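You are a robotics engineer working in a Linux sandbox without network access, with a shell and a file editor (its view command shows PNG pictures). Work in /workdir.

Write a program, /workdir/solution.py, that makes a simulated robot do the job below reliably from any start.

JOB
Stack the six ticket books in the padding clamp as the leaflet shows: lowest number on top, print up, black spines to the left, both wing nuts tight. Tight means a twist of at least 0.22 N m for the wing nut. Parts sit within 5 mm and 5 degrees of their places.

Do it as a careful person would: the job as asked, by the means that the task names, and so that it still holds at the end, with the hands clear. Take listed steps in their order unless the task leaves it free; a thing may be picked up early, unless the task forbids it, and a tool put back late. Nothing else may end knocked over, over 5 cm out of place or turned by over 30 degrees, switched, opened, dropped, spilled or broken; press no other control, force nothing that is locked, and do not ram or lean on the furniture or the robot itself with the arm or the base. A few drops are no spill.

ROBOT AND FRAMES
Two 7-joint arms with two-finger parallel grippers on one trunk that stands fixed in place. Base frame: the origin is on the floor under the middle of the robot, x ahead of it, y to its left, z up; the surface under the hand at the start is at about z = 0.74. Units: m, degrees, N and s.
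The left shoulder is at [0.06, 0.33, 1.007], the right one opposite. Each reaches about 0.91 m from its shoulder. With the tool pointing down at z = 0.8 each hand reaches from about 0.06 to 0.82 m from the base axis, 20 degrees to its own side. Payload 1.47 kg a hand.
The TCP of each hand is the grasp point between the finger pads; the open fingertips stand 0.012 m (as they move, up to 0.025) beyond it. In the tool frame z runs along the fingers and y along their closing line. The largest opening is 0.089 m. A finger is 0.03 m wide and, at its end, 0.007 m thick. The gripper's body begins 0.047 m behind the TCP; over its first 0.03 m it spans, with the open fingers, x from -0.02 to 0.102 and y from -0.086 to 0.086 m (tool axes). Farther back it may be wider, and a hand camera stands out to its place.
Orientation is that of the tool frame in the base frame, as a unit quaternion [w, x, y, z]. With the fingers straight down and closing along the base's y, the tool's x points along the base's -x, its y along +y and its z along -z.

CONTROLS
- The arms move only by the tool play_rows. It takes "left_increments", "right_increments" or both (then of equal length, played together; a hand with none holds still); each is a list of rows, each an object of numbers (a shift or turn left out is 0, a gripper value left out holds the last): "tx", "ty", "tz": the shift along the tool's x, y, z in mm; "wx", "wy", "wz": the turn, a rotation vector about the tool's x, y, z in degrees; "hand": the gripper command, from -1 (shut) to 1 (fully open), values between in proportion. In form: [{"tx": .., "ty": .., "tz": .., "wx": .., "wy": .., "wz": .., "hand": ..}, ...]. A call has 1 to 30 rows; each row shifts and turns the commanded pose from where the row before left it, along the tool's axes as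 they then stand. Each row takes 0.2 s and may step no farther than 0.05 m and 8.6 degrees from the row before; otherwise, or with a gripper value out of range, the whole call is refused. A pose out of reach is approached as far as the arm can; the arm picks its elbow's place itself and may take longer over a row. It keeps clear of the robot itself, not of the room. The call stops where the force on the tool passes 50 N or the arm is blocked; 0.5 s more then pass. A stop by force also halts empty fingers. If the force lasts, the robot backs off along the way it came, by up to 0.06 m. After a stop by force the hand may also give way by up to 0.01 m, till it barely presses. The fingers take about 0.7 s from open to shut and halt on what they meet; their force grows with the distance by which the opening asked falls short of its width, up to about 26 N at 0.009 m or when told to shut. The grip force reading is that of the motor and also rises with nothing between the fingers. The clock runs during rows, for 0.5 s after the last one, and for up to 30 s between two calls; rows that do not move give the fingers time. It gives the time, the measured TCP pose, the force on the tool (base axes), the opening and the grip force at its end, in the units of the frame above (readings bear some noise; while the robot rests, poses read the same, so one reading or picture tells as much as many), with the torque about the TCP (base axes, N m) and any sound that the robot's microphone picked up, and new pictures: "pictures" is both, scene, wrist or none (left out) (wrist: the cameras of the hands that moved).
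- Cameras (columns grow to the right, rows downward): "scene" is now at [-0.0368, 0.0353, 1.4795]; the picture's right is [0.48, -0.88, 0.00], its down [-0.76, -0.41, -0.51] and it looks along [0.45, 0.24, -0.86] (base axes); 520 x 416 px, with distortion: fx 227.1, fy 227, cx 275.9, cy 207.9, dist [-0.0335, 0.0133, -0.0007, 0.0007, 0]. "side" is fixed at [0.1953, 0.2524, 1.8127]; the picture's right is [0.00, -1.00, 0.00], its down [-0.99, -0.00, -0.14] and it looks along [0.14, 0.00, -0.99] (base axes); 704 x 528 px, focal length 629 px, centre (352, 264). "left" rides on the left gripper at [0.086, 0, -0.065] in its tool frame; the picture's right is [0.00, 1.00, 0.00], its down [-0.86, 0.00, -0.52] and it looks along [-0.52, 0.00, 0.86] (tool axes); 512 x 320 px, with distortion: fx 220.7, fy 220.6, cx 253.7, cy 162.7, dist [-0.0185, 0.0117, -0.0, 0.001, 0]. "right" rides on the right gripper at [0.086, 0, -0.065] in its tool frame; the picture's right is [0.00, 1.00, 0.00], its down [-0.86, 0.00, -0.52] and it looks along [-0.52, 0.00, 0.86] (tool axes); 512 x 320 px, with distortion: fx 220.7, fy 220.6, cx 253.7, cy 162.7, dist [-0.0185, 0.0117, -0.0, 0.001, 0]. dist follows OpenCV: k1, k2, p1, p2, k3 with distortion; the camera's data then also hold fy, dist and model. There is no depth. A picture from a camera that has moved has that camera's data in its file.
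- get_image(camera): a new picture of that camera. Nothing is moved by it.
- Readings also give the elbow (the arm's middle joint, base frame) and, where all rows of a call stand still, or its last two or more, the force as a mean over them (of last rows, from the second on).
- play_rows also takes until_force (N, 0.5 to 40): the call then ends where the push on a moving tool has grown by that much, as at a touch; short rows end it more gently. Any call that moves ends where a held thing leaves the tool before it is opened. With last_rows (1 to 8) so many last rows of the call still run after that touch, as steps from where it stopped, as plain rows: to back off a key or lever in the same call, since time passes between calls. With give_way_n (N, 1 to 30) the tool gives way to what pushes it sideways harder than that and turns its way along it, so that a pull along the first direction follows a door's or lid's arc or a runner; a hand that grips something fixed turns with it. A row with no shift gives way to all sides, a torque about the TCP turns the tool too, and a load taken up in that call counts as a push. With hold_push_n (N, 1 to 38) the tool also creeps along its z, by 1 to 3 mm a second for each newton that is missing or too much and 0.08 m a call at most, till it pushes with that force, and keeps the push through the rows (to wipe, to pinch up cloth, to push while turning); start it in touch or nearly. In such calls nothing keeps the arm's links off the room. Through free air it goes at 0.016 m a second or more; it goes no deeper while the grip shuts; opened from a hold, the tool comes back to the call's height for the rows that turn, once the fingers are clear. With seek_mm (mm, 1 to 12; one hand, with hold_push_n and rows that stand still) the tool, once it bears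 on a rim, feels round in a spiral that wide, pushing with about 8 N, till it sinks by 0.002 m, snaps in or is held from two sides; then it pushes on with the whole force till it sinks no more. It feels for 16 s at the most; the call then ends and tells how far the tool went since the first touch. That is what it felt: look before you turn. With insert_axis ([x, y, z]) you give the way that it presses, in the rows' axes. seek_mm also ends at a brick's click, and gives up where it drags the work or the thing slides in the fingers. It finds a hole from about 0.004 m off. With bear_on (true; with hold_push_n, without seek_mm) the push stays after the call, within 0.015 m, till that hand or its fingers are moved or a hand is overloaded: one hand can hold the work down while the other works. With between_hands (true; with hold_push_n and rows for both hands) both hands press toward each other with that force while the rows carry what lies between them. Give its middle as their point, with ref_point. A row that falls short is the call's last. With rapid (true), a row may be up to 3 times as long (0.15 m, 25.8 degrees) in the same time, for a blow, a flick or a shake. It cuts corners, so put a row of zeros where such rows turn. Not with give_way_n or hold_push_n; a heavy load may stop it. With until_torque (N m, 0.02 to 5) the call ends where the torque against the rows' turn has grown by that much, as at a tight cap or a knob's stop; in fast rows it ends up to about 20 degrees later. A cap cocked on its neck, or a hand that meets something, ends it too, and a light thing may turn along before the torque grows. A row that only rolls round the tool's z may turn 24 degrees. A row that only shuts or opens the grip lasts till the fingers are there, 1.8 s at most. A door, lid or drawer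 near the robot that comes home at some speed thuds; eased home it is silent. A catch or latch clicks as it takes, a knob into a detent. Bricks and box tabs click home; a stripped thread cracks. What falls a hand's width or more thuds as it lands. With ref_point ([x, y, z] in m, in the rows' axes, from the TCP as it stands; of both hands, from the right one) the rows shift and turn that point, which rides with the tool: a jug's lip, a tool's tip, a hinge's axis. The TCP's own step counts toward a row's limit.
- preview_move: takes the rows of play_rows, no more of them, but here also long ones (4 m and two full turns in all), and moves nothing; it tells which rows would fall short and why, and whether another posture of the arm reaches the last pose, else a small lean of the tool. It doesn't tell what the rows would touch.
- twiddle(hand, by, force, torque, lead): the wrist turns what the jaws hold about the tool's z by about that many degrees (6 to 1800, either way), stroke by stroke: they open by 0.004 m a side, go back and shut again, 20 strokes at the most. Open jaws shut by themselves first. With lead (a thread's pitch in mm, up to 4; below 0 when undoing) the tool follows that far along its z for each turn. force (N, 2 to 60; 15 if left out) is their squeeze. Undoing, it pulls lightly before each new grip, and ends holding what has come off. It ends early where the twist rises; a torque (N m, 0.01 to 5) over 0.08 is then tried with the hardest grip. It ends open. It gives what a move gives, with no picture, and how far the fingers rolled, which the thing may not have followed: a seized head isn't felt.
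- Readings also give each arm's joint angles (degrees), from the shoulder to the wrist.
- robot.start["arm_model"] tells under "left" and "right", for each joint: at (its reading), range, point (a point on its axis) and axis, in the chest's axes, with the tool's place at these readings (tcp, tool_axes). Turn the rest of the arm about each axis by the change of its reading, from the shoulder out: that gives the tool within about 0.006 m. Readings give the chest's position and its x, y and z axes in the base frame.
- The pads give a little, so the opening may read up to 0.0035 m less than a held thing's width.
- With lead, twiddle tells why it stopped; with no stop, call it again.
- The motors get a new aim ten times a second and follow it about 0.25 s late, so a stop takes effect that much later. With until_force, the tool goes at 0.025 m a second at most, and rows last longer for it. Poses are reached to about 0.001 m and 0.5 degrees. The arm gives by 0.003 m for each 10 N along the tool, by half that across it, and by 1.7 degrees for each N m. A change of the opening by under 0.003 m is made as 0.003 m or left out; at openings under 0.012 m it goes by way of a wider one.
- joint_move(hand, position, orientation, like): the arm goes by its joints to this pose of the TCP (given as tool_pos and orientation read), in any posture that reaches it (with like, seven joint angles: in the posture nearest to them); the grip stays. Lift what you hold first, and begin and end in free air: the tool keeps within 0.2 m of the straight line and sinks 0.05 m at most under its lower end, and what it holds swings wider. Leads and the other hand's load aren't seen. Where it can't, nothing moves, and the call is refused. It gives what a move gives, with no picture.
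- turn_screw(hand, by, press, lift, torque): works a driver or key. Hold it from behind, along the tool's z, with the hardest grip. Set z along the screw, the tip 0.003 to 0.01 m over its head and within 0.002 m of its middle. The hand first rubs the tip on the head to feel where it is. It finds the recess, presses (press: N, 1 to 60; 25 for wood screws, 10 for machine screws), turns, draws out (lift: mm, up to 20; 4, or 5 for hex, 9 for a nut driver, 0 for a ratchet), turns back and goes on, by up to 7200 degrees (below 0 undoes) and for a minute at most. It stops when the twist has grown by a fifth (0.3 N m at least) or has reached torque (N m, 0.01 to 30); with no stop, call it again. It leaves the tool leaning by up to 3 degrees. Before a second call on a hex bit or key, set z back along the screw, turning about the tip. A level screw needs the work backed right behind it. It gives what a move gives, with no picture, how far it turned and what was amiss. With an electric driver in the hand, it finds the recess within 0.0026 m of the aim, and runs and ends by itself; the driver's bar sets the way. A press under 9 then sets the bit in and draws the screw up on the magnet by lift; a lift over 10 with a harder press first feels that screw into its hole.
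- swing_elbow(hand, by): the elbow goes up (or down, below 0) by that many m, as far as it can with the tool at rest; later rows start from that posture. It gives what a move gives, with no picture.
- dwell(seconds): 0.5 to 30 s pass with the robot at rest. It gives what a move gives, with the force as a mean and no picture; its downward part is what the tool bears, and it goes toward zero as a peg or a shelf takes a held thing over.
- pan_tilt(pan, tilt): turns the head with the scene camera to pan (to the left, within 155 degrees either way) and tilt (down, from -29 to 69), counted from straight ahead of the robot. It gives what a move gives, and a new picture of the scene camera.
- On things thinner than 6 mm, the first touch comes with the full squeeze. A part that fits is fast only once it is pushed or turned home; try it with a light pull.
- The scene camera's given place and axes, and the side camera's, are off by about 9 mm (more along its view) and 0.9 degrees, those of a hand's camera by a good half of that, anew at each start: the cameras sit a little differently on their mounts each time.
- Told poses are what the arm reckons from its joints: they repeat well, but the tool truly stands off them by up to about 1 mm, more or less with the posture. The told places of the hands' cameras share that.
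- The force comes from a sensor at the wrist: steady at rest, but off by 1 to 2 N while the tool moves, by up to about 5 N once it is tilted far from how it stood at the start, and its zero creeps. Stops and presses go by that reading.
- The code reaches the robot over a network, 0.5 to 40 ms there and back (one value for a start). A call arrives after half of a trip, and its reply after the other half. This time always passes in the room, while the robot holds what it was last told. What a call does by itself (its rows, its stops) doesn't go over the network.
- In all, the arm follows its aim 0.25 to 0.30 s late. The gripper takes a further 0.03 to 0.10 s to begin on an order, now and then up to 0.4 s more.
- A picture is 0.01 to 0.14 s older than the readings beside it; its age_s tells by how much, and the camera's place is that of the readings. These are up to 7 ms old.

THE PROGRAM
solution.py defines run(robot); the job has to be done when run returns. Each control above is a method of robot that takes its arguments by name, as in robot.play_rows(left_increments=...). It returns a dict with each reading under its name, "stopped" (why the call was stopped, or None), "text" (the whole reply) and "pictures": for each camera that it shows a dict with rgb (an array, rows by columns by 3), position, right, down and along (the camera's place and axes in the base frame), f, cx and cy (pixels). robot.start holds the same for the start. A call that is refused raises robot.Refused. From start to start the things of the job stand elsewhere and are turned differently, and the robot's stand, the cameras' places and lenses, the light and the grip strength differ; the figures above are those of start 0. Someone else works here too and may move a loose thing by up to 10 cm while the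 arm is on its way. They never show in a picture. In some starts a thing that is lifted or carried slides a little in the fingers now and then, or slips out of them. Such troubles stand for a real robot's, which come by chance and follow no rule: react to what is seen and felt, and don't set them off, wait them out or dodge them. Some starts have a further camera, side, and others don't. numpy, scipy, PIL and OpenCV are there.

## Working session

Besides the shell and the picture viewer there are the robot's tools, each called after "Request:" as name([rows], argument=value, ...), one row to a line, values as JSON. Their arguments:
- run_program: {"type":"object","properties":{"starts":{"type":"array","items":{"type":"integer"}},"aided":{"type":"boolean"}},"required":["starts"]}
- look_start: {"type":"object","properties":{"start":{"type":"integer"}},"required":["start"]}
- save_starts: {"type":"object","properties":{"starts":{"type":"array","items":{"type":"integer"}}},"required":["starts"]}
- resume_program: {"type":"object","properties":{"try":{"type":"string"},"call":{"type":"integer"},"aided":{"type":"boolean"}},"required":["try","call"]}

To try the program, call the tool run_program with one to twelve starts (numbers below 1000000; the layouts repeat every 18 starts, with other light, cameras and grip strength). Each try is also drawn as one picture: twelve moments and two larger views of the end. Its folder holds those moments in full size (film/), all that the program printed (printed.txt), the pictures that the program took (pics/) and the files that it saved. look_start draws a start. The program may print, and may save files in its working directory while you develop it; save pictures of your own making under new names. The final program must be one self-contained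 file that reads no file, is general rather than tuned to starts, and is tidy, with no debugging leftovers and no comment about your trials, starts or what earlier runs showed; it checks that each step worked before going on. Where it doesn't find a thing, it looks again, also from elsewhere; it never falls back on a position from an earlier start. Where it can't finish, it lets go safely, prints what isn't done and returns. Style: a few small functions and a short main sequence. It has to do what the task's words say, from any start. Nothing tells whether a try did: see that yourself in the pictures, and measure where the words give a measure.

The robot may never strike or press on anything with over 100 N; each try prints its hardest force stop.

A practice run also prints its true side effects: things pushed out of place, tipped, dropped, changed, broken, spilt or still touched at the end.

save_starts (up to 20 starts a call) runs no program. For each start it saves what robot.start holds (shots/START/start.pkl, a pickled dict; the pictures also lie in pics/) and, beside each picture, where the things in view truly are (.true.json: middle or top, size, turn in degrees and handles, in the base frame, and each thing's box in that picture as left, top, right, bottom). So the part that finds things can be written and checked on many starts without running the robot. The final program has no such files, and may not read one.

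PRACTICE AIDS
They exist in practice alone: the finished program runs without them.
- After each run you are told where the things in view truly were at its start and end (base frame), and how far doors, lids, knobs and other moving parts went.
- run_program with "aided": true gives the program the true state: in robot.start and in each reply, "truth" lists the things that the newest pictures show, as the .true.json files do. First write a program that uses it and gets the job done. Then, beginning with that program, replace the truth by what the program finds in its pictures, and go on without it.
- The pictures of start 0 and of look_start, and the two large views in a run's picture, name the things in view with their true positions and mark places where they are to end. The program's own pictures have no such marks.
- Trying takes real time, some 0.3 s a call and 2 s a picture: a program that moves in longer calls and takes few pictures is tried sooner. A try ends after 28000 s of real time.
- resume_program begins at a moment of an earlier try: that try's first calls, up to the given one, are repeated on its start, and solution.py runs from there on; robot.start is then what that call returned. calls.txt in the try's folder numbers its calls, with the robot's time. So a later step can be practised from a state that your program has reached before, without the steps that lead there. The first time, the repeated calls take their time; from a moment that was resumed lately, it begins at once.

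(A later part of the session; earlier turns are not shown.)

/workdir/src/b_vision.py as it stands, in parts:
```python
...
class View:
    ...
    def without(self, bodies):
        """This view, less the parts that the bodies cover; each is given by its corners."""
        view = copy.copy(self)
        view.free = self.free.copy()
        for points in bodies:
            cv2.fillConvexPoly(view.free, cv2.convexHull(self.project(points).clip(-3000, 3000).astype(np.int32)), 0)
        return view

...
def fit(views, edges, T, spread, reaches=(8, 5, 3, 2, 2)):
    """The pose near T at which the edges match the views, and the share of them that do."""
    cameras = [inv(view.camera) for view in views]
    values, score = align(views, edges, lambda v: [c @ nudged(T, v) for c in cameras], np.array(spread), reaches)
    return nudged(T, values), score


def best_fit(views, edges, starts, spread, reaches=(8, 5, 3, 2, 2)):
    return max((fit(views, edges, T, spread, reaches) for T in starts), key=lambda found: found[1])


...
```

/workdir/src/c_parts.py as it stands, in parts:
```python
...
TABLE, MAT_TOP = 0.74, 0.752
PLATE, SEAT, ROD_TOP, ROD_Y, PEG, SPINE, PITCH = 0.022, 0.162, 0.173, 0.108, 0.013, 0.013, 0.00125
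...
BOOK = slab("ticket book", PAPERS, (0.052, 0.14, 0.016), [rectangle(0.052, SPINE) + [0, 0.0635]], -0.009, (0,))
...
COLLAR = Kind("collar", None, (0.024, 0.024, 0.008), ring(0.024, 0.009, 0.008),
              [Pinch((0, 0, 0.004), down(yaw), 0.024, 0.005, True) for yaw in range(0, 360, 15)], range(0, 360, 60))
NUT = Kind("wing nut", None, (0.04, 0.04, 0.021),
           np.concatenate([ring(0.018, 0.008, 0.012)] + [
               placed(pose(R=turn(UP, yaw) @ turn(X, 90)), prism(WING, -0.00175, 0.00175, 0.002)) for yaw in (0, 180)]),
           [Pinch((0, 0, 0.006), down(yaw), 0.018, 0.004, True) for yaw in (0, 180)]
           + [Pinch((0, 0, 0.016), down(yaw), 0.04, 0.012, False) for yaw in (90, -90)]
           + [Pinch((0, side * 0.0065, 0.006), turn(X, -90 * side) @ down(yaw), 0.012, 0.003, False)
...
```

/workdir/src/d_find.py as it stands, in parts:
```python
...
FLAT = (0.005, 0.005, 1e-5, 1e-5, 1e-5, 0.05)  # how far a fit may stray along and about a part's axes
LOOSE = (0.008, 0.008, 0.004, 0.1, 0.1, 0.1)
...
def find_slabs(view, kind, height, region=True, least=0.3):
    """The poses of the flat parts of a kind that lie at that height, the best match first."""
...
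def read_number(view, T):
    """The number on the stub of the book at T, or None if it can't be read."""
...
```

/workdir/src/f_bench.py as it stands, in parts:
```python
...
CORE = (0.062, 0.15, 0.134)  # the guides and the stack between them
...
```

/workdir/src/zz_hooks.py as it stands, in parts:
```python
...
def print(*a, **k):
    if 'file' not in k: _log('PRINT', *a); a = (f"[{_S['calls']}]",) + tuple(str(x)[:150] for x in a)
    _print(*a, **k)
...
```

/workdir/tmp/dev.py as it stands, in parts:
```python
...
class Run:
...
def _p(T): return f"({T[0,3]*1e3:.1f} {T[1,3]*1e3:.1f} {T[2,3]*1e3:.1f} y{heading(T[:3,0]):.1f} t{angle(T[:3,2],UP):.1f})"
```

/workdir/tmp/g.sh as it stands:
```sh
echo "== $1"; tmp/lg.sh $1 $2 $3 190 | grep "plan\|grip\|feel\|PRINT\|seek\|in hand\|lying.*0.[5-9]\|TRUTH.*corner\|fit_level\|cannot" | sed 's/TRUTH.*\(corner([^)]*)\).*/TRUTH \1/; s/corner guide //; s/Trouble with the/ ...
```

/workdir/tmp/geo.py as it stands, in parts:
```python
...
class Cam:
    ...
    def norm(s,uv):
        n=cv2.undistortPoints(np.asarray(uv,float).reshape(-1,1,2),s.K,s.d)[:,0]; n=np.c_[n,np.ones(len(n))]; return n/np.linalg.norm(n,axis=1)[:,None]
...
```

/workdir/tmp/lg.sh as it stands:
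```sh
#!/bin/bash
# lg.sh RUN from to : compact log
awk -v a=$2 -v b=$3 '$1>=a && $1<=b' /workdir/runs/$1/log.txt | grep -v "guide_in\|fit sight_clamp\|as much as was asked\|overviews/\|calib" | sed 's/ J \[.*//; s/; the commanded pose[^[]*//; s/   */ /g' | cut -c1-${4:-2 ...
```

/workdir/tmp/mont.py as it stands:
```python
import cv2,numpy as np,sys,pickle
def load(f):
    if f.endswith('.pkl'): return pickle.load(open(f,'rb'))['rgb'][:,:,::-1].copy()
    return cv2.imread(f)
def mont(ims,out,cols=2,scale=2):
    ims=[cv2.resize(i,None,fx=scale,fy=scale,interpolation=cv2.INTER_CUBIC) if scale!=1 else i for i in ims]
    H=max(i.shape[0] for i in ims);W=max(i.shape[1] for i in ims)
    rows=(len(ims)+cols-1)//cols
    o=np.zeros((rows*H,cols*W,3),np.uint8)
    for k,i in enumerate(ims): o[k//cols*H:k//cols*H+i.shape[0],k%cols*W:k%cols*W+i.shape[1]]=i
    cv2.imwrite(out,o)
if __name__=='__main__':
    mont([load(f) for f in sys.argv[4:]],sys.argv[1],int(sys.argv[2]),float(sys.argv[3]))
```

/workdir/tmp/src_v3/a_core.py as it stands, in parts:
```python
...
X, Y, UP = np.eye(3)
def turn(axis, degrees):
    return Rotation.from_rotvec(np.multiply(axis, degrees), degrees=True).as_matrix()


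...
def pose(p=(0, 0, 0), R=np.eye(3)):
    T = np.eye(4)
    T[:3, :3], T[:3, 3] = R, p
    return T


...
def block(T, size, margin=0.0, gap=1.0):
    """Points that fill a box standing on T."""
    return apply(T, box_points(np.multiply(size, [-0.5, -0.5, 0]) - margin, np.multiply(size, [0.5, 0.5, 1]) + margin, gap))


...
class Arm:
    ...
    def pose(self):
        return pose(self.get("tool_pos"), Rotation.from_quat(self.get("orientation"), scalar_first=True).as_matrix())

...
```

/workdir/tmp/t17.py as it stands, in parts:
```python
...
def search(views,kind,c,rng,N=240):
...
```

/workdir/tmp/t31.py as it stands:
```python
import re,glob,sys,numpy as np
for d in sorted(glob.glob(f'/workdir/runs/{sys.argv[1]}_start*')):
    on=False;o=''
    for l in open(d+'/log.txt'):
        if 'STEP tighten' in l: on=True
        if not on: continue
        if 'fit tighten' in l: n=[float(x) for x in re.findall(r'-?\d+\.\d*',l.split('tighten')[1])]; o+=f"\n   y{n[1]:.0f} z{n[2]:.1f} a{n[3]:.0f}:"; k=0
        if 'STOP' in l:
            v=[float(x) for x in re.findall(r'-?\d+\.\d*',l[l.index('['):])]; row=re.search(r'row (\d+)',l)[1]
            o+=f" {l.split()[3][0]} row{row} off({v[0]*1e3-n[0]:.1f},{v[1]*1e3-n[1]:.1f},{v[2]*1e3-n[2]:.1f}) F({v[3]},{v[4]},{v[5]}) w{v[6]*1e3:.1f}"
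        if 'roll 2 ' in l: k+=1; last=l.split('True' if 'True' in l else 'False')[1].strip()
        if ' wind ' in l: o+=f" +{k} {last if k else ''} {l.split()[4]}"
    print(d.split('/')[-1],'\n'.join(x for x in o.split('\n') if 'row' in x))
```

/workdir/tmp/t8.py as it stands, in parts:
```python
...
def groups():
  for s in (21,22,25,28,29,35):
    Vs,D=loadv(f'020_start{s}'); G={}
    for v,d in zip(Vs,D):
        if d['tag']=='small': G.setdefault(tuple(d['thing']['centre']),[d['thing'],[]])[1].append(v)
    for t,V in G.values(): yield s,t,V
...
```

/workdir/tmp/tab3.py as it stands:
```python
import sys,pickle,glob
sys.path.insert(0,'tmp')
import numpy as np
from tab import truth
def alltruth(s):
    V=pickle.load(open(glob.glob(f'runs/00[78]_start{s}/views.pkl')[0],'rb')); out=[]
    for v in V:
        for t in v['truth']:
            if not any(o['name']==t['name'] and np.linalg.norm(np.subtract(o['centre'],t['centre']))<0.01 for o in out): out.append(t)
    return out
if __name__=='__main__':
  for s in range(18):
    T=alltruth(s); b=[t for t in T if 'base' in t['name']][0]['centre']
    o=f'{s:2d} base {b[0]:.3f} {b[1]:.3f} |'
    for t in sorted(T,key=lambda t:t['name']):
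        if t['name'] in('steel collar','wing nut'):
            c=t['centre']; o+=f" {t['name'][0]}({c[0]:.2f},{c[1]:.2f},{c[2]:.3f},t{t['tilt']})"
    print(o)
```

```bash
cd /workdir; python tmp/t31.py 033 | cut -c1-190; tmp/lg.sh 033_start55 500 730 200 | grep -v "view \|swing\|roll" | tail -24
```

```text
033_start54    y132 z912.7 a47: l row9 off(-0.1,0.2,37.5) F(0.0,0.5,0.3) w11.6 +20 [0.04, 0.03, 0.07] [-2.1, 2.2, 0.5] 0.0128 False
   y348 z912.7 a83: l row4 off(0.3,0.2,37.9) F(0.4,0.3,0.7) w11.6 +20 [-0.07, 0.01, 0.03] [-0.2, 0.4, 0.7] 0.0128 False
   y132 z912.1 a45: l row4 off(1.0,0.5,37.8) F(1.3,1.0,0.2) w14.4 +1 [-0.05, -0.02, 0.64] [2.9, 0.4, 0.1] 0.0144 True
   y132 z912.0 a22: l row3 off(0.5,1.0,37.7) F(0.2,0.3,0.2) w15.2 +1 [0.03, 0.01, 0.55] [2.0, 2.5, -0.1] 0.0152 True
   y348 z912.1 a82: l row6 off(0.3,0.4,37.9) F(0.3,0.2,-0.1) w14.0 +0  True
033_start55    y32 z913.4 a40: l row4 off(1.0,1.3,38.5) F(0.3,2.3,-0.7) w12.5 +1 [0.09, -0.08, 0.5] [-0.5, 4.4, 0.3] 0.0127 True
   y249 z913.4 a70: l row4 off(0.6,0.6,38.1) F(-0.1,0.3,0.0) w8.8 +9 [-0.01, -0.09, 0.54] [0.1, 0.2, 3.0] 0.0136 True
033_start56    y33 z913.1 a36: l row9 off(0.9,1.0,36.8) F(-0.5,1.6,0.7) w13.9 +0  True
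   y249 z912.0 a67: l row6 off(0.3,-0.7,37.7) F(-0.3,1.0,0.6) w15.1 +1 [-0.14, -0.12, 0.77] [0.2, -2.4, 0.3] 0.0157 True
033_start57    y81 z916.3 a43: l row10 off(0.1,0.0,37.1) F(-0.5,0.7,-0.1) w7.9 +16 [-0.04, -0.05, 0.36] [-0.1, -0.2, 0.3] 0.0116 True
   y82 z915.8 a22: l row3 off(0.6,-0.3,37.5) F(-0.5,0.6,0.1) w8.3 +11 [-0.11, -0.2, 0.46] [-1.9, 0.8, 1.4] 0.0132 True
   y297 z912.7 a75: l row3 off(0.1,2.9,37.8) F(1.6,5.7,0.4) w15.5 +1 [0.18, -0.12, 0.61] [2.9, 9.9, 0.2] 0.0158 True
033_start58    y-17 z912.6 a38: l row4 off(-0.2,-0.4,37.2) F(-0.2,-0.6,0.0) w14.9 +1 [0.01, 0.1, 0.63] [-2.8, -0.5, 0.4] 0.0149 True
   y198 z911.9 a63: l row10 off(0.7,0.3,37.7) F(0.0,0.0,0.0) w9.2 +20 [0.01, -0.08, 0.01] [-0.3, 0.1, 0.0] 0.0124 False
   y-18 z911.6 a-3: l row3 off(2.6,-0.2,38.0) F(3.9,-2.8,-0.2) w15.7 +0  True
   y198 z910.8 a28: l row4 off(0.0,-0.2,38.4) F(0.1,-0.8,0.5) w13.2 +1 [0.01, -0.09, 0.67] [-1.5, -0.2, 2.8] 0.014 True
033_start59    y348 z912.6 a82: l row10 off(-0.6,0.4,37.6) F(0.4,0.3,0.3) w14.4 +0  True
   y132 z913.4 a51: l row4 off(-0.6,0.2,37.6) F(0.6,-0.4,0.2) w13.6 +1 [0.04, 0.05, 0.63] [0.4, -0.7, 0.4] 0.014 True
033_start60    y298 z912.6 a73: l row10 off(-0.2,0.6,37.0) F(0.2,0.7,0.2) w14.1 +1 [-0.11, 0.03, 0.63] [0.3, 3.4, 0.1] 0.0141 True
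   y82 z915.5 a41: l row8 off(-0.4,0.9,36.7) F(0.2,0.7,0.2) w14.7 +1 [-0.09, 0.09, 0.64] [-1.3, 2.9, 0.8] 0.0154 True
033_start61    y132 z912.3 a47: l row7 off(-0.2,-0.2,37.5) F(0.2,-0.7,0.2) w12.0 +6 [0.06, 0.04, 0.58] [-2.4, -2.2, 0.6] 0.0141 True
   y348 z911.9 a83: l row10 off(-0.2,0.2,37.5) F(0.1,-0.6,0.2) w12.0 +20 [0.09, 0.0, 0.02] [0.3, -0.4, 0.1] 0.0123 False
   y132 z911.8 a107: l row3 off(-0.5,0.7,37.6) F(-1.0,1.1,1.0) w15.6 +0  True
   y348 z911.1 a61: l row4 off(0.4,0.7,38.1) F(0.2,-0.4,0.2) w11.6 +20 [0.13, -0.01, 0.09] [0.4, -2.3, 8.0] 0.0127 False
   y132 z912.4 a107: l row3 off(-1.3,1.9,37.0) F(-3.1,4.2,0.7) w15.2 +1 [0.26, 0.15, 0.63] [-6.1, 7.2, 1.6] 0.0156 True
   y349 z914.6 a20: l row4 off(0.2,-0.3,38.2) F(-0.6,-0.3,0.4) w15.2 +1 [0.1, 0.0, 0.72] [-0.2, -1.7, 2.8] 0.0156 True
033_start62 
033_start63    y82 z911.8 a44: l row10 off(0.3,-0.2,37.3) F(-0.4,0.4,-0.4) w14.7 +1 [-0.1, -0.05, 0.58] [-0.5, 0.1, -0.7] 0.0154 True
   y298 z911.7 a77: l row7 off(3.5,-0.8,38.6) F(6.1,-0.9,-0.7) w15.7 +1 [-0.14, -0.38, 0.6] [7.5, -3.9, -0.5] 0.016 True
033_start64    y82 z913.6 a48: l row7 off(-0.2,-0.4,37.6) F(-0.9,0.0,0.4) w11.6 +4 [0.09, 0.01, 0.62] [-3.5, -1.5, 0.8] 0.014 True
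   y298 z912.9 a77: l row7 off(-0.5,0.7,36.9) F(-1.0,-1.0,0.2) w14.9 +1 [0.09, 0.02, 0.65] [-3.5, 0.3, 0.3] 0.0152 True
033_start65 
 538 999.9 TRUTH wing(414 32 926 -141 0)
 539 999.9 fit tighten (416.3 248.1 914.4 y65.7 t0.1) 0.75
 545 1010.6 wind 1 False yaw -129
 547 1015.6 TRUTH wing(417 248 926 -114 0)
 548 1015.6 fit tighten (414.7 32.2 916.0 y39.3 t0.1) 0.73
 563 1044.3 wind 3 False yaw -156
 566 1050.7 TRUTH wing(414 32 925 39 0)
 567 1050.7 fit tighten (416.4 247.8 914.0 y65.6 t0.0) 0.73
 573 1060.6 wind 1 False yaw -129
 575 1065.6 TRUTH steel(414 31 910 -133 0) wing(417 248 926 66 0)
 576 1065.6 fit tighten (414.8 32.1 914.4 y39.3 t0.1) 0.68
 581 1075.1 wind 1 False yaw -156
 584 1081.5 TRUTH top(416 139 900 90 0) steel(415 31 909 -133 0) wing(414 32 924 -141 0)
 585 1081.5 fit tighten (416.3 248.0 913.3 y67.1 t0.1) 0.71
 591 1092.0 wind 1 False yaw -129
 593 1097.0 TRUTH wing(417 248 925 -114 0)
 594 1097.0 fit tighten (414.9 32.1 913.4 y39.7 t0.0) 0.63
 598 1103.2 STOP left stopped in row 4 (left hand): the torque grew by the amount asked[0.4159, 0.0334, 0.9519] F [0.3, 2.3, -0.7] w 0.0125
 600 1106.8 wind 1 True yaw -4
 601 1108.9 TRUTH corner(438 206 824 -1 1) corner(435 75 823 -89 0) orange(413 140 794 -91 0) blue(412 140 810 -91 0) green(414 141 826 -90 0) pink(413 140 842 -89 0) yellow(413 140 858 -89 0) white(4
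 602 1108.9 fit tighten (416.5 248.6 913.4 y70.0 t0.2) 0.66
 607 1116.5 STOP left stopped in row 4 (left hand): the torque grew by the amount asked[0.4171, 0.2492, 0.9515] F [-0.1, 0.3, 0.0] w 0.0088
 617 1127.2 wind 1 True yaw 21
 617 1127.2 PRINT The books are stacked in the clamp and both wing nuts are tight.
```

```bash
cd /workdir && tmp/lg.sh 033_start62 195 470 250 | grep -v "view \|swing\|fit take\|fit_level" | sed 's/pressing([^)]*)//g; s/top([^)]*)//; s/^ *//' | cut -c1-200 | head -70
```

```text
197 339.0 read 0301 (450.8 481.4 754.0 y-0.4 t3.3)
197 339.0 items  ticket(290.0 -0.1 752.0 y-0.7 t0.0) ticket(372.2 479.8 752.0 y-0.4 t0.0) ticket(451.5 478.7 752.0 y-0.4 t0.0) ticket(530.3 477.6 752.0 y0.0 t0.0) ticket(467.2 225.8 752.0 y179.6 t0.0)
199 339.0 plan ticket book left cost 0.06 at (450.6 481.8 754.0 y-0.5 t0.0) tool (450.5 472.8 777.5 y89.5 t180.0) w0.052 -> (0.0 0.0 66.0 y0.0 t0.0)
208 354.8 feel left -0.3 [451.3 471.6 775.5] F [-0.1, -0.2, -0.2]
209 356.3 grip 0.0521 F [-0.1, 0.2, 0.0]
210 357.6 STOP left stopped in row 4 (left hand): the held thing left the tool[0.4504, 0.4717, 0.9342] F [-0.1, -0.5, -0.5] w 0.0
210 357.6 PRINT Trouble with the ticket book: the left arm was stopped: stopped in row 4 (left hand): the held thing left the tool
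214 364.8 TRUTH green(450 478 760 -90 0)
218 371.6 read 0301 (449.0 479.5 754.0 y-0.2 t4.6)
218 371.6 items  ticket(290.2 0.7 752.0 y-0.6 t0.0) ticket(372.1 480.8 752.0 y-0.5 t0.0) ticket(450.3 477.6 752.0 y-0.2 t0.0) ticket(530.3 478.8 752.0 y0.0 t0.0) ticket(467.1 227.3 752.0 y179.2 t0.0) 
220 371.6 plan ticket book left cost 0.10 at (448.8 480.1 753.9 y-0.3 t0.0) tool (448.8 471.1 777.4 y89.7 t180.0) w0.052 -> (0.0 0.0 66.0 y0.0 t0.0)
229 388.8 feel left 0.2 [450. 470.5 775.9] F [0.2, 0.0, 0.0]
230 390.3 grip 0.0521 F [0.2, -0.2, -0.4]
231 391.7 STOP left stopped in row 5 (left hand): the held thing left the tool[0.4493, 0.4706, 0.9554] F [0.4, -0.1, -0.2] w 0.0013
231 391.7 PRINT Trouble with the ticket book: the left arm was stopped: stopped in row 5 (left hand): the held thing left the tool
233 396.0 feel left 15.7 [450.8 470.4 791.6] F [-0.7, -0.1, 1.8]
234 413.2 seek [0.4516, 0.4705, 0.7919] ["left joints allow a turn about the tool's z of: [240.0, -150.0]", 'the left tool went since the first touch: [0.0009, 0.0004, 0.0]']
239 423.1 TRUTH green(476 539 760 -88 0)
244 431.4 read 0101 (293.7 0.4 752.9 y-0.5 t1.6)
248 437.4 read 0201 (371.6 481.1 752.5 y-0.5 t0.7)
251 441.1 read 0001 (530.4 477.4 751.8 y-0.5 t1.4)
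256 450.7 read None (470.2 227.5 742.4 y-178.9 t7.8)
261 459.8 read None (362.6 245.4 808.8 y-2.4 t4.7)
267 469.6 read 0101 (292.5 -0.2 752.4 y-0.5 t2.5)
270 474.7 read 0001 (529.8 480.7 752.1 y-0.4 t0.6)
275 484.4 read None (468.2 225.9 751.6 y179.6 t1.4)
277 486.6 read 0401 (362.2 236.9 807.3 y-1.5 t1.1)
285 502.5 read 0101 (292.1 -1.2 753.0 y-0.4 t1.8)
288 509.1 read 0001 (530.2 480.5 752.0 y-0.6 t0.8)
291 512.9 read 0201 (370.9 480.5 754.0 y-0.4 t2.9)
296 523.1 read None (468.0 251.5 747.7 y-0.4 t1.1)
301 532.3 read 0401 (363.0 239.1 805.0 y-1.9 t2.5)
308 546.3 read 0301 (475.4 536.8 752.3 y1.7 t0.9)
308 546.3 items  ticket(290.8 0.3 752.0 y-0.2 t0.0) ticket(372.5 479.5 752.0 y-0.7 t0.0) ticket(476.9 536.5 752.0 y1.3 t0.0) ticket(468.3 226.2 752.0 y179.4 t0.0) ticket(526.2 477.9 752.0 y4.0 t0.0) t
309 546.3 plan ticket book left cost 1.31 at (475.5 536.8 752.3 y1.7 t0.0) tool (474.5 571.8 775.8 y91.7 t180.0) w0.052 -> ASIDE
315 558.5 feel left -0.3 [475.1 573.5 773.5] F [0.1, -0.1, -0.3]
316 560.0 grip 0.0521 F [0.3, 0.1, -0.2]
321 570.7 feel left 21.8 [435.3 46.8 796.2] F [0.0, -0.4, -0.5]
327 579.6 TRUTH green(443 84 771 89 26)
332 587.7 read 0101 (293.2 0.2 753.0 y-0.5 t1.5)
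336 594.0 read 0201 (371.3 481.1 752.1 y-0.5 t0.6)
339 597.7 read 0001 (530.3 481.2 752.8 y-0.4 t2.5)
342 601.4 read None (362.2 246.5 810.3 y-2.5 t4.0)
348 612.5 read None (441.9 84.5 760.0 y177.5 t4.1)
351 616.2 read 0101 (293.0 0.4 752.1 y-0.4 t2.6)
354 622.8 read 0001 (530.1 481.2 753.3 y-0.2 t0.8)
359 632.4 read None (468.1 226.0 752.4 y179.6 t1.6)
361 634.7 read 0401 (362.2 237.5 807.1 y-1.6 t1.0)
369 649.2 read None (439.5 83.7 762.8 y178.4 t14.7)
372 653.0 read 0101 (292.5 -0.3 752.6 y-0.4 t1.7)
375 658.1 read 0001 (529.8 480.8 752.5 y-0.4 t0.7)
378 661.7 read 0201 (370.8 481.1 753.9 y-0.4 t2.3)
383 671.9 read None (467.8 251.9 748.2 y-0.4 t1.9)
388 681.2 read 0401 (363.2 240.2 805.0 y-1.9 t2.1)
396 698.8 read 0301 (436.2 78.7 750.5 y178.4 t14.2)
396 698.8 items  ticket(290.8 1.1 752.0 y-0.3 t0.0) ticket(530.8 479.1 752.0 y-0.4 t0.0) ticket(372.0 480.5 752.0 y-0.8 t0.0) ticket(468.0 227.1 752.0 y179.4 t0.0) ticket(439.7 75.8 752.0 y177.7 t0.0)
397 698.8 plan ticket book left cost 80.07 at (436.2 78.7 750.5 y178.4 t14.2) tool (443.1 44.9 782.0 y89.0 t165.8) w0.052 -> ASIDE
400 703.0 PRINT Trouble with the ticket book: it is not where it was.
410 720.4 read 0101 (293.0 0.2 753.0 y-0.5 t2.0)
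414 726.6 read 0201 (371.3 481.3 753.5 y-0.4 t0.3)
417 730.2 read 0001 (530.6 480.8 753.1 y-0.4 t3.6)
422 739.8 read None (467.3 239.9 750.7 y-0.1 t1.9)
427 749.0 read None (362.6 245.1 808.1 y-2.6 t5.4)
433 760.2 read None (441.8 83.2 761.4 y178.0 t3.4)
436 764.0 read 0101 (292.1 -0.9 752.7 y-0.5 t2.9)
439 770.7 read 0001 (529.6 480.7 752.7 y-0.2 t1.3)
443 778.3 read None (372.4 495.2 754.8 y-0.5 t3.4)
445 780.8 read None (372.2 442.0 755.6 y-0.5 t2.5)
448 785.2 read None (468.4 226.0 750.5 y179.5 t1.3)
450 787.5 read 0401 (362.2 237.2 806.0 y-1.6 t1.3)
```

```bash
cd /workdir && tmp/lg.sh 033_start65 470 812 150 | grep -v "view \|swing\|fit take\|fit_level\|items\|STOP" | sed 's/\["left.*//; s/\["right.*//; s/^ *//; s/F \[.*//' | head -90
```

```text
470 890.7 in hand [ 2.2 0.7 -0.5] [-0.1 3. 0. ] 0.71
472 893.1 feel left 25.3 [465.3 340.3 953.7] 
473 898.5 seek [0.4667, 0.3417, 0.9335] 
474 900.0 TRUTH corner(488 304 823 1 0) top(466 240 900 89 0) steel(467 345 960 31 177) steel(465 131 910 -100 0)
475 900.0 in hand [-0.4 0.3 0.3] [-0. -1.2 0. ] 0.82
477 902.6 feel left 24.9 [464.8 339.6 953.4] 
478 908.1 seek [0.4662, 0.3407, 0.9334] 
480 910.7 TRUTH steel(467 347 910 31 180)
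481 910.7 fit check (467.3 346.4 906.0 y-60.3 t0.0) 0.85
481 910.7 STEP wing nut 
496 936.9 attitude wing nut (407.0 571.3 753.1 y-157.2 t1.0) 0.74
498 936.9 plan wing nut left cost 0.04 at (407.1 571.4 753.1 y-157.2 t0.0) tool (417.3 575.7 779.3 y22.8 t180.0) w0.018 -> (0.0 -108.0 168.0 y-120.0 
507 958.9 feel left 0.0 [417. 575.4 779.4] 
508 959.8 grip 0.018 
510 966.0 TRUTH wing(467 131 967 60 0)
511 966.0 in hand [-0.5 0.1 -0. ] [-0. 0.6 -0.1] 0.65
513 969.2 feel left 7.4 [471.9 141.1 951.5] 
514 986.8 seek [0.4684, 0.1409, 0.9467] 
516 989.3 TRUTH corner(485 173 824 -90 1) corner(487 304 823 0 0) orange(463 239 794 -89 0) blue(463 239 810 -91 0) green(464 239 826 -91 0) pink(465
517 989.3 fit check (467.0 130.9 920.0 y-118.5 t0.0) 0.43
520 992.8 fit check (465.7 128.7 920.0 y-117.9 t0.0) 0.44
520 992.8 PRINT Trouble with the wing nut: it doesn't sit in its place.
534 1014.3 attitude wing nut (420.0 -157.9 749.9 y162.1 t91.1) 0.66
535 1014.3 plan wing nut left cost 3.40 at (420.0 -157.9 749.9 y162.1 t91.1) tool (411.8 -183.7 763.4 y-107.9 t180.0) w0.04 -> ASIDE
540 1029.7 feel left -0.3 [ 412.3 -183.8 763.7] 
541 1031.6 grip 0.0388 
545 1042.2 feel left 2.1 [592.9 394.9 788. ] 
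551 1052.7 TRUTH wing(593 396 763 -162 0)
563 1072.2 attitude wing nut (593.4 395.8 750.6 y17.6 t0.4) 0.76
565 1072.2 plan wing nut left cost 0.05 at (593.5 395.7 750.6 y17.6 t0.0) tool (593.5 395.7 776.8 y17.6 t180.0) w0.018 -> (0.0 -108.0 168.0 y60.0 t0.
572 1089.3 feel left -0.0 [593.5 395.1 776.9] 
573 1090.3 grip 0.018 
575 1094.4 TRUTH wing(463 132 970 -121 0)
576 1094.4 in hand [-0.6 0.5 -0.1] [-0.1 -1.3 0. ] 0.66
578 1096.7 feel left 17.0 [463.7 130.5 961. ] 
579 1102.7 seek [0.4623, 0.1292, 0.9612] 
580 1104.0 TRUTH corner(485 174 824 -90 1) pink(464 238 842 -91 0) wing(463 131 930 51 0) wing(464 133 971 -121 1)
581 1104.0 in hand [-0.5 0.1 -0.2] [-0. -0.4 -0. ] 0.66
583 1106.2 feel left 16.3 [462.9 131.6 960.2] 
584 1113.6 seek [0.4618, 0.13, 0.9607] 
585 1115.0 TRUTH corner(485 174 824 -90 0) wing(463 131 930 44 0) wing(464 132 971 -121 0)
586 1115.0 in hand [-0.1 0.1 -0.4] [-0. -1. -0.] 0.64
588 1117.1 feel left 15.6 [461.6 131.1 959.1] 
589 1123.5 seek [0.4614, 0.1305, 0.9593] 
590 1124.8 TRUTH wing(463 131 930 42 0) wing(464 133 972 -121 4)
591 1124.8 in hand [-0.1 0.1 -0.4] [ 0. -4.6 0.1] 0.65
593 1127.1 feel left 15.8 [461. 129.8 958.8] 
594 1131.2 seek [0.459, 0.1303, 0.9592] 
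595 1132.6 TRUTH wing(463 131 930 50 0) wing(464 133 972 -121 2)
596 1132.6 in hand [-1.6 0.1 -0.3] [ 0. -8.3 0. ] 0.59
596 1132.6 PRINT Trouble with the wing nut: it has slid in the fingers.
598 1139.4 feel left 6.0 [589.3 394.3 781.4] 
602 1146.3 TRUTH wing(595 395 763 -162 0)
614 1165.8 attitude wing nut (594.7 394.7 750.5 y-163.1 t1.6) 0.75
616 1165.8 plan wing nut left cost 0.05 at (594.9 394.9 750.5 y-163.1 t0.0) tool (584.4 391.7 776.7 y16.9 t180.0) w0.018 -> (0.0 -108.0 168.0 y-120.0
623 1183.0 feel left -0.2 [584.2 391.1 776.5] 
624 1184.0 grip 0.018 
627 1188.0 in hand [-0.4 0.4 0.3] [-0.1 -2. 0. ] 0.65
629 1190.2 feel left 16.5 [456.8 121. 960.4] 
630 1197.1 seek [0.4557, 0.1211, 0.9605] 
631 1198.5 TRUTH wing(463 131 930 43 0) wing(463 132 972 -121 1)
632 1198.5 in hand [-0.8 0.1 0.3] [ 0. -2.7 0.1] 0.54
634 1200.6 feel left 14.7 [456. 120.9 958.4] 
635 1205.0 seek [0.4552, 0.1207, 0.9588] 
636 1206.4 TRUTH pressing(462 241 888 89 0) wing(464 133 972 -120 4)
637 1206.4 in hand [-0. -0. -0.3] [-0. -0.2 -0. ] 0.63
639 1208.5 feel left 14.7 [456.2 120.6 958. ] 
640 1219.2 seek [0.4526, 0.126, 0.9566] 
641 1220.6 TRUTH steel(466 347 910 31 180) wing(465 133 974 -121 6)
642 1220.6 in hand [ 0.3 0.1 -0.5] [-0. 3.1 0. ] 0.60
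644 1222.9 feel left 14.8 [456.6 121.5 958.2] 
645 1235.3 seek [0.4508, 0.1292, 0.9565] 
646 1236.6 TRUTH corner(485 174 823 -90 0) orange(464 239 794 -89 0) yellow(464 240 858 -91 0) wing(464 131 930 36 0) wing(465 139 969 -121 11)
647 1236.6 in hand [-0. 0.1 -0.1] [-0. -0.3 0. ] 0.60
649 1238.8 feel left 14.8 [456.3 121.8 958.1] 
650 1249.2 seek [0.4503, 0.1278, 0.9567] 
651 1250.5 TRUTH white(463 240 874 -91 0) wing(464 131 930 35 0) wing(464 135 972 -121 12)
652 1250.5 in hand [-0.4 0. 0.3] [-0. -1.5 0. ] 0.59
654 1252.7 feel left 14.5 [456.1 121.6 957.9] 
655 1265.3 seek [0.4488, 0.1272, 0.9575] 
655 1265.3 PRINT Trouble with the wing nut: it doesn't go in.
657 1271.9 feel left 3.1 [583.4 391.2 779. ] 
661 1278.9 TRUTH steel(463 131 910 -100 0) wing(464 131 930 33 0) wing(594 394 763 -162 0)
673 1298.0 attitude wing nut (594.0 392.8 750.9 y17.0 t1.2) 0.74
675 1298.0 plan wing nut left cost 0.05 at (594.1 393.0 750.9 y17.0 t0.0) tool (594.1 393.0 777.1 y17.0 t180.0) w0.018 -> (0.0 -108.0 168.0 y60.0 t0.
682 1315.1 feel left -0.2 [593.8 392.7 776.9] 
683 1316.3 grip 0.018 
685 1321.0 TRUTH wing(465 132 971 -113 0)
686 1321.0 in hand [ 0.2 -0.4 -0.1] [ 0. 2.4 -0. ] 0.42
688 1323.2 feel left 16.6 [464.1 131. 960.5] 
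```

```bash
cd /workdir && cat > tmp/t58.py <<'E'
from dev import *
from dev import _p
import re
def sit(view,kind,goal):
    turns=range(0,180,20) if kind is NUT else [0]
    starts=[goal@pose(shift,turn(UP,yaw)) for yaw in turns for shift in 0.003*np.array([0*X,X,-X,Y,-Y])]
    return best_fit([view],kind.edges,starts,FLAT,(5,3,2,2))
for d in sorted(glob.glob('runs/033*')):
    r=Run(d[5:]); step=None; o=[]; goal=None
    for l in open(d+'/log.txt'):
        if 'STEP' in l: step=l.split('STEP')[1].strip()
        m=re.search(r'view (\d+) check',l)
        if m: n=int(m[1])
        m=re.search(r'fit check \((\S+) (\S+) (\S+) y(\S+) t\S+\) (\S+)',l)
        if m and step in('collar','wing nut','top bar'):
            x,y,z,yaw,s=map(float,m.groups()); c=r.S[-1]['bench']['clamp']; sg=np.sign(y/1e3-c[1,3])
            if step=='wing nut': T,sc=sit(r[n],NUT,c@pose([0,sg*ROD_Y,.168])); o.append(f'N{s:.2f}>{sc:.2f}')
            if step=='collar':
                T,sc=sit(r[n],COLLAR,c@pose([0,sg*ROD_Y,.154])); o.append(f'C{s:.2f}>{sc:.2f}')
                T,sc=sit(r[n],NUT,c@pose([0,sg*ROD_Y,.168])); o.append(f'(n{sc:.2f})')
            if step=='top bar':
                o.append(f'B{s:.2f}')
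                for sg in (1,-1): T,sc=sit(r[n],COLLAR,c@pose([0,sg*ROD_Y,.154])); o.append(f'(c{sc:.2f})')
    print(d[-2:],*o)
E
python tmp/t58.py; tmp/lg.sh 033_start54 310 350 150 | grep -v "view \|swing\|fit take\|fit_level\|items\|STOP" | sed 's/\["left.*//; s/\["right.*//; s/^ *//; s/F \[.*//'
```

```text
54 B0.11 (c0.26) (c0.23) B0.19 (c0.32) (c0.30) B0.81 (c0.11) (c0.39) C0.75>0.76 (n0.38) C0.81>0.82 (n0.34) N0.83>0.83 N0.84>0.84
55 B0.86 (c0.43) (c0.06) C0.75>0.76 (n0.39) C0.74>0.74 (n0.36) N0.83>0.83 N0.83>0.84
56 B0.85 (c0.43) (c0.21) C0.81>0.84 (n0.34) C0.85>0.85 (n0.40) N0.78>0.78 N0.86>0.86
57 B0.80 (c0.43) (c0.00) C0.76>0.77 (n0.34) C0.80>0.82 (n0.38) N0.79>0.80 N0.83>0.84
58 B0.87 (c0.38) (c0.02) C0.84>0.84 (n0.35) C0.76>0.77 (n0.36) N0.80>0.81 N0.86>0.85
59 B0.86 (c0.46) (c0.21) C0.85>0.85 (n0.34) C0.81>0.82 (n0.40) N0.85>0.86 N0.84>0.84
60 B0.88 (c0.41) (c0.21) C0.72>0.72 (n0.31) C0.78>0.78 (n0.37) N0.75>0.74 N0.84>0.84
61 B0.89 (c0.41) (c0.00) C0.78>0.78 (n0.36) C0.79>0.79 (n0.35) N0.77>0.76 N0.78>0.78
62
63 B0.87 (c0.41) (c0.30) C0.83>0.83 (n0.36) C0.75>0.76 (n0.39) N0.83>0.83 N0.85>0.86
64 B0.90 (c0.37) (c0.16) C0.79>0.81 (n0.39) C0.85>0.85 (n0.38) N0.82>0.82 N0.82>0.81
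65 B0.85 (c0.40) (c0.10) C0.83>0.83 (n0.33) C0.85>0.85 (n0.33) N0.43>0.82 N0.44>0.78 N0.79>0.80
311 542.4 TRUTH pressing(366 239 888 -90 0) steel(250 92 751 -54 45)
312 542.4 fit check (365.6 239.0 882.0 y-0.2 t0.0) 0.79
312 542.4 STEP top bar 
317 547.2 plan top bar left cost 0.06 at (531.3 240.0 752.0 y0.1 t0.0) tool (531.3 210.0 778.0 y-89.9 t180.0) w0.028 -> (0.0 0.0 142.0 y0.0 t0.0)
324 561.5 feel left -0.3 [531. 209.3 778.1] 
325 562.8 grip 0.0281 
328 567.3 TRUTH top(531 239 758 -92 0) steel(250 92 751 -54 44)
329 567.3 fit check (365.9 237.3 894.0 y-1.6 t0.0) 0.11
332 571.3 fit check (362.8 239.8 894.0 y-0.0 t0.0) 0.19
332 571.3 PRINT Trouble with the top bar: it doesn't sit in its place.
338 575.3 plan top bar left cost 0.08 at (531.0 238.3 752.0 y-1.9 t0.0) tool (531.9 268.3 778.0 y88.1 t180.0) w0.028 -> (0.0 0.0 142.0 y0.0 t0.0)
345 589.4 feel left 0.2 [531.5 268. 779.1] 
346 590.3 grip 0.0281 
348 593.6 TRUTH top(366 241 963 -90 0)
349 593.6 in hand [ 0.7 -0.4 -0.1] [ 0.1 -0.1 -0.1] 0.91
```

```bash
cd /workdir && grep "view.*spot_slabs\|view.*overviews\|read \|TRUTH.*green" runs/033_start62/log.txt | awk '$1>=322 && $1<=433' | cut -c1-90 | grep -B2 "read \(None\|0301\) (4[34]" | awk '{print $1,$3,$4,$5,$6,$7}' ; cat > tmp/t59.py <<'E'
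from dev import *
from dev import _p
import re
def propped(kind,T):
    """T as it is, and with each edge in turn resting on something."""
    width,length,_=kind.size
    edges=[(side*width/2*X,-side*Y,a) for side in (1,-1) for a in (12,24)]+[(side*length/2*Y,side*X,a) for side in (1,-1) for a in (7,)]
    return [T]+[T@pose(-p,turn(axis,a))@pose(p) for p,axis,a in edges]
r=Run('033_start62'); over=None
L=open(r.dir+'/log.txt').read().split('\n')
for i,l in enumerate(L):
    m=re.search(r'view (\d+) (\S+)',l)
    if m:
        if 'overviews' in m[2]: over=int(m[1])
        else: n=int(m[1])
    m=re.search(r'^ *(\d+) .*read (\S+) \((\S+) (\S+) (\S+) y(\S+) t(\S+)\)',l)
    if m and 190<int(m[1])<440:
        x,y=float(m[3])/1e3,float(m[4])/1e3
        if m[2] not in('None','0301') or (abs(x-.362)<.01) or y>.2 and y<.3: continue
        c=r.S[-1]['bench']; v=r[over]; items=find_slabs(v.without([block(c['clamp'],CORE)]),BOOK,MAT_TOP)
        T0=min(items,key=lambda T:norm(T[:2,3]-[x,y]))
        T,s=best_fit([v,r[n]],BOOK.edges,propped(BOOK,T0),LOOSE); s0=fit([v,r[n]],BOOK.edges,T0,LOOSE)[1]
        print(m[1],m[2],m[7],f'{s0:.2f}',_p(T0),'->',_p(T),f'{s:.2f}',read_number(r[n],T))
E
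python tmp/t59.py
```

```text
345 view 75 overviews/find left yaw
348 view 76 views_around/spot_slabs left yaw
348 read None (441.9 84.5 760.0
--     
366 view 81 overviews/find left yaw
369 view 82 views_around/spot_slabs left yaw
369 read None (439.5 83.7 762.8
--     
392 view 88 overviews/find left yaw
396 view 89 views_around/spot_slabs left yaw
396 read 0301 (436.2 78.7 750.5
--     
430 view 97 overviews/find left yaw
433 view 98 views_around/spot_slabs left yaw
433 read None (441.8 83.2 761.4
197 0301 3.3 0.69 (451.5 478.7 752.0 y-0.4 t0.0) -> (450.9 481.4 754.2 y-0.5 t3.8) 0.69 0301
218 0301 4.6 0.69 (450.3 477.6 752.0 y-0.2 t0.0) -> (449.0 479.4 753.9 y-0.1 t4.1) 0.70 0301
308 0301 0.9 0.75 (476.9 536.5 752.0 y1.3 t0.0) -> (475.9 537.4 755.9 y2.4 t7.0) 0.77 0301
348 None 4.1 0.54 (442.5 83.9 752.0 y178.1 t0.0) -> (439.1 84.1 762.6 y178.5 t25.0) 0.81 0301
369 None 14.7 0.55 (440.6 81.4 752.0 y178.2 t0.0) -> (438.9 83.7 763.1 y178.7 t26.6) 0.56 0301
396 0301 14.2 0.55 (439.7 75.8 752.0 y177.7 t0.0) -> (436.2 78.7 750.5 y178.4 t14.2) 0.55 0301
433 None 3.4 0.52 (441.9 82.6 752.0 y178.2 t0.0) -> (438.6 83.2 762.7 y178.7 t26.0) 0.76 0301
```

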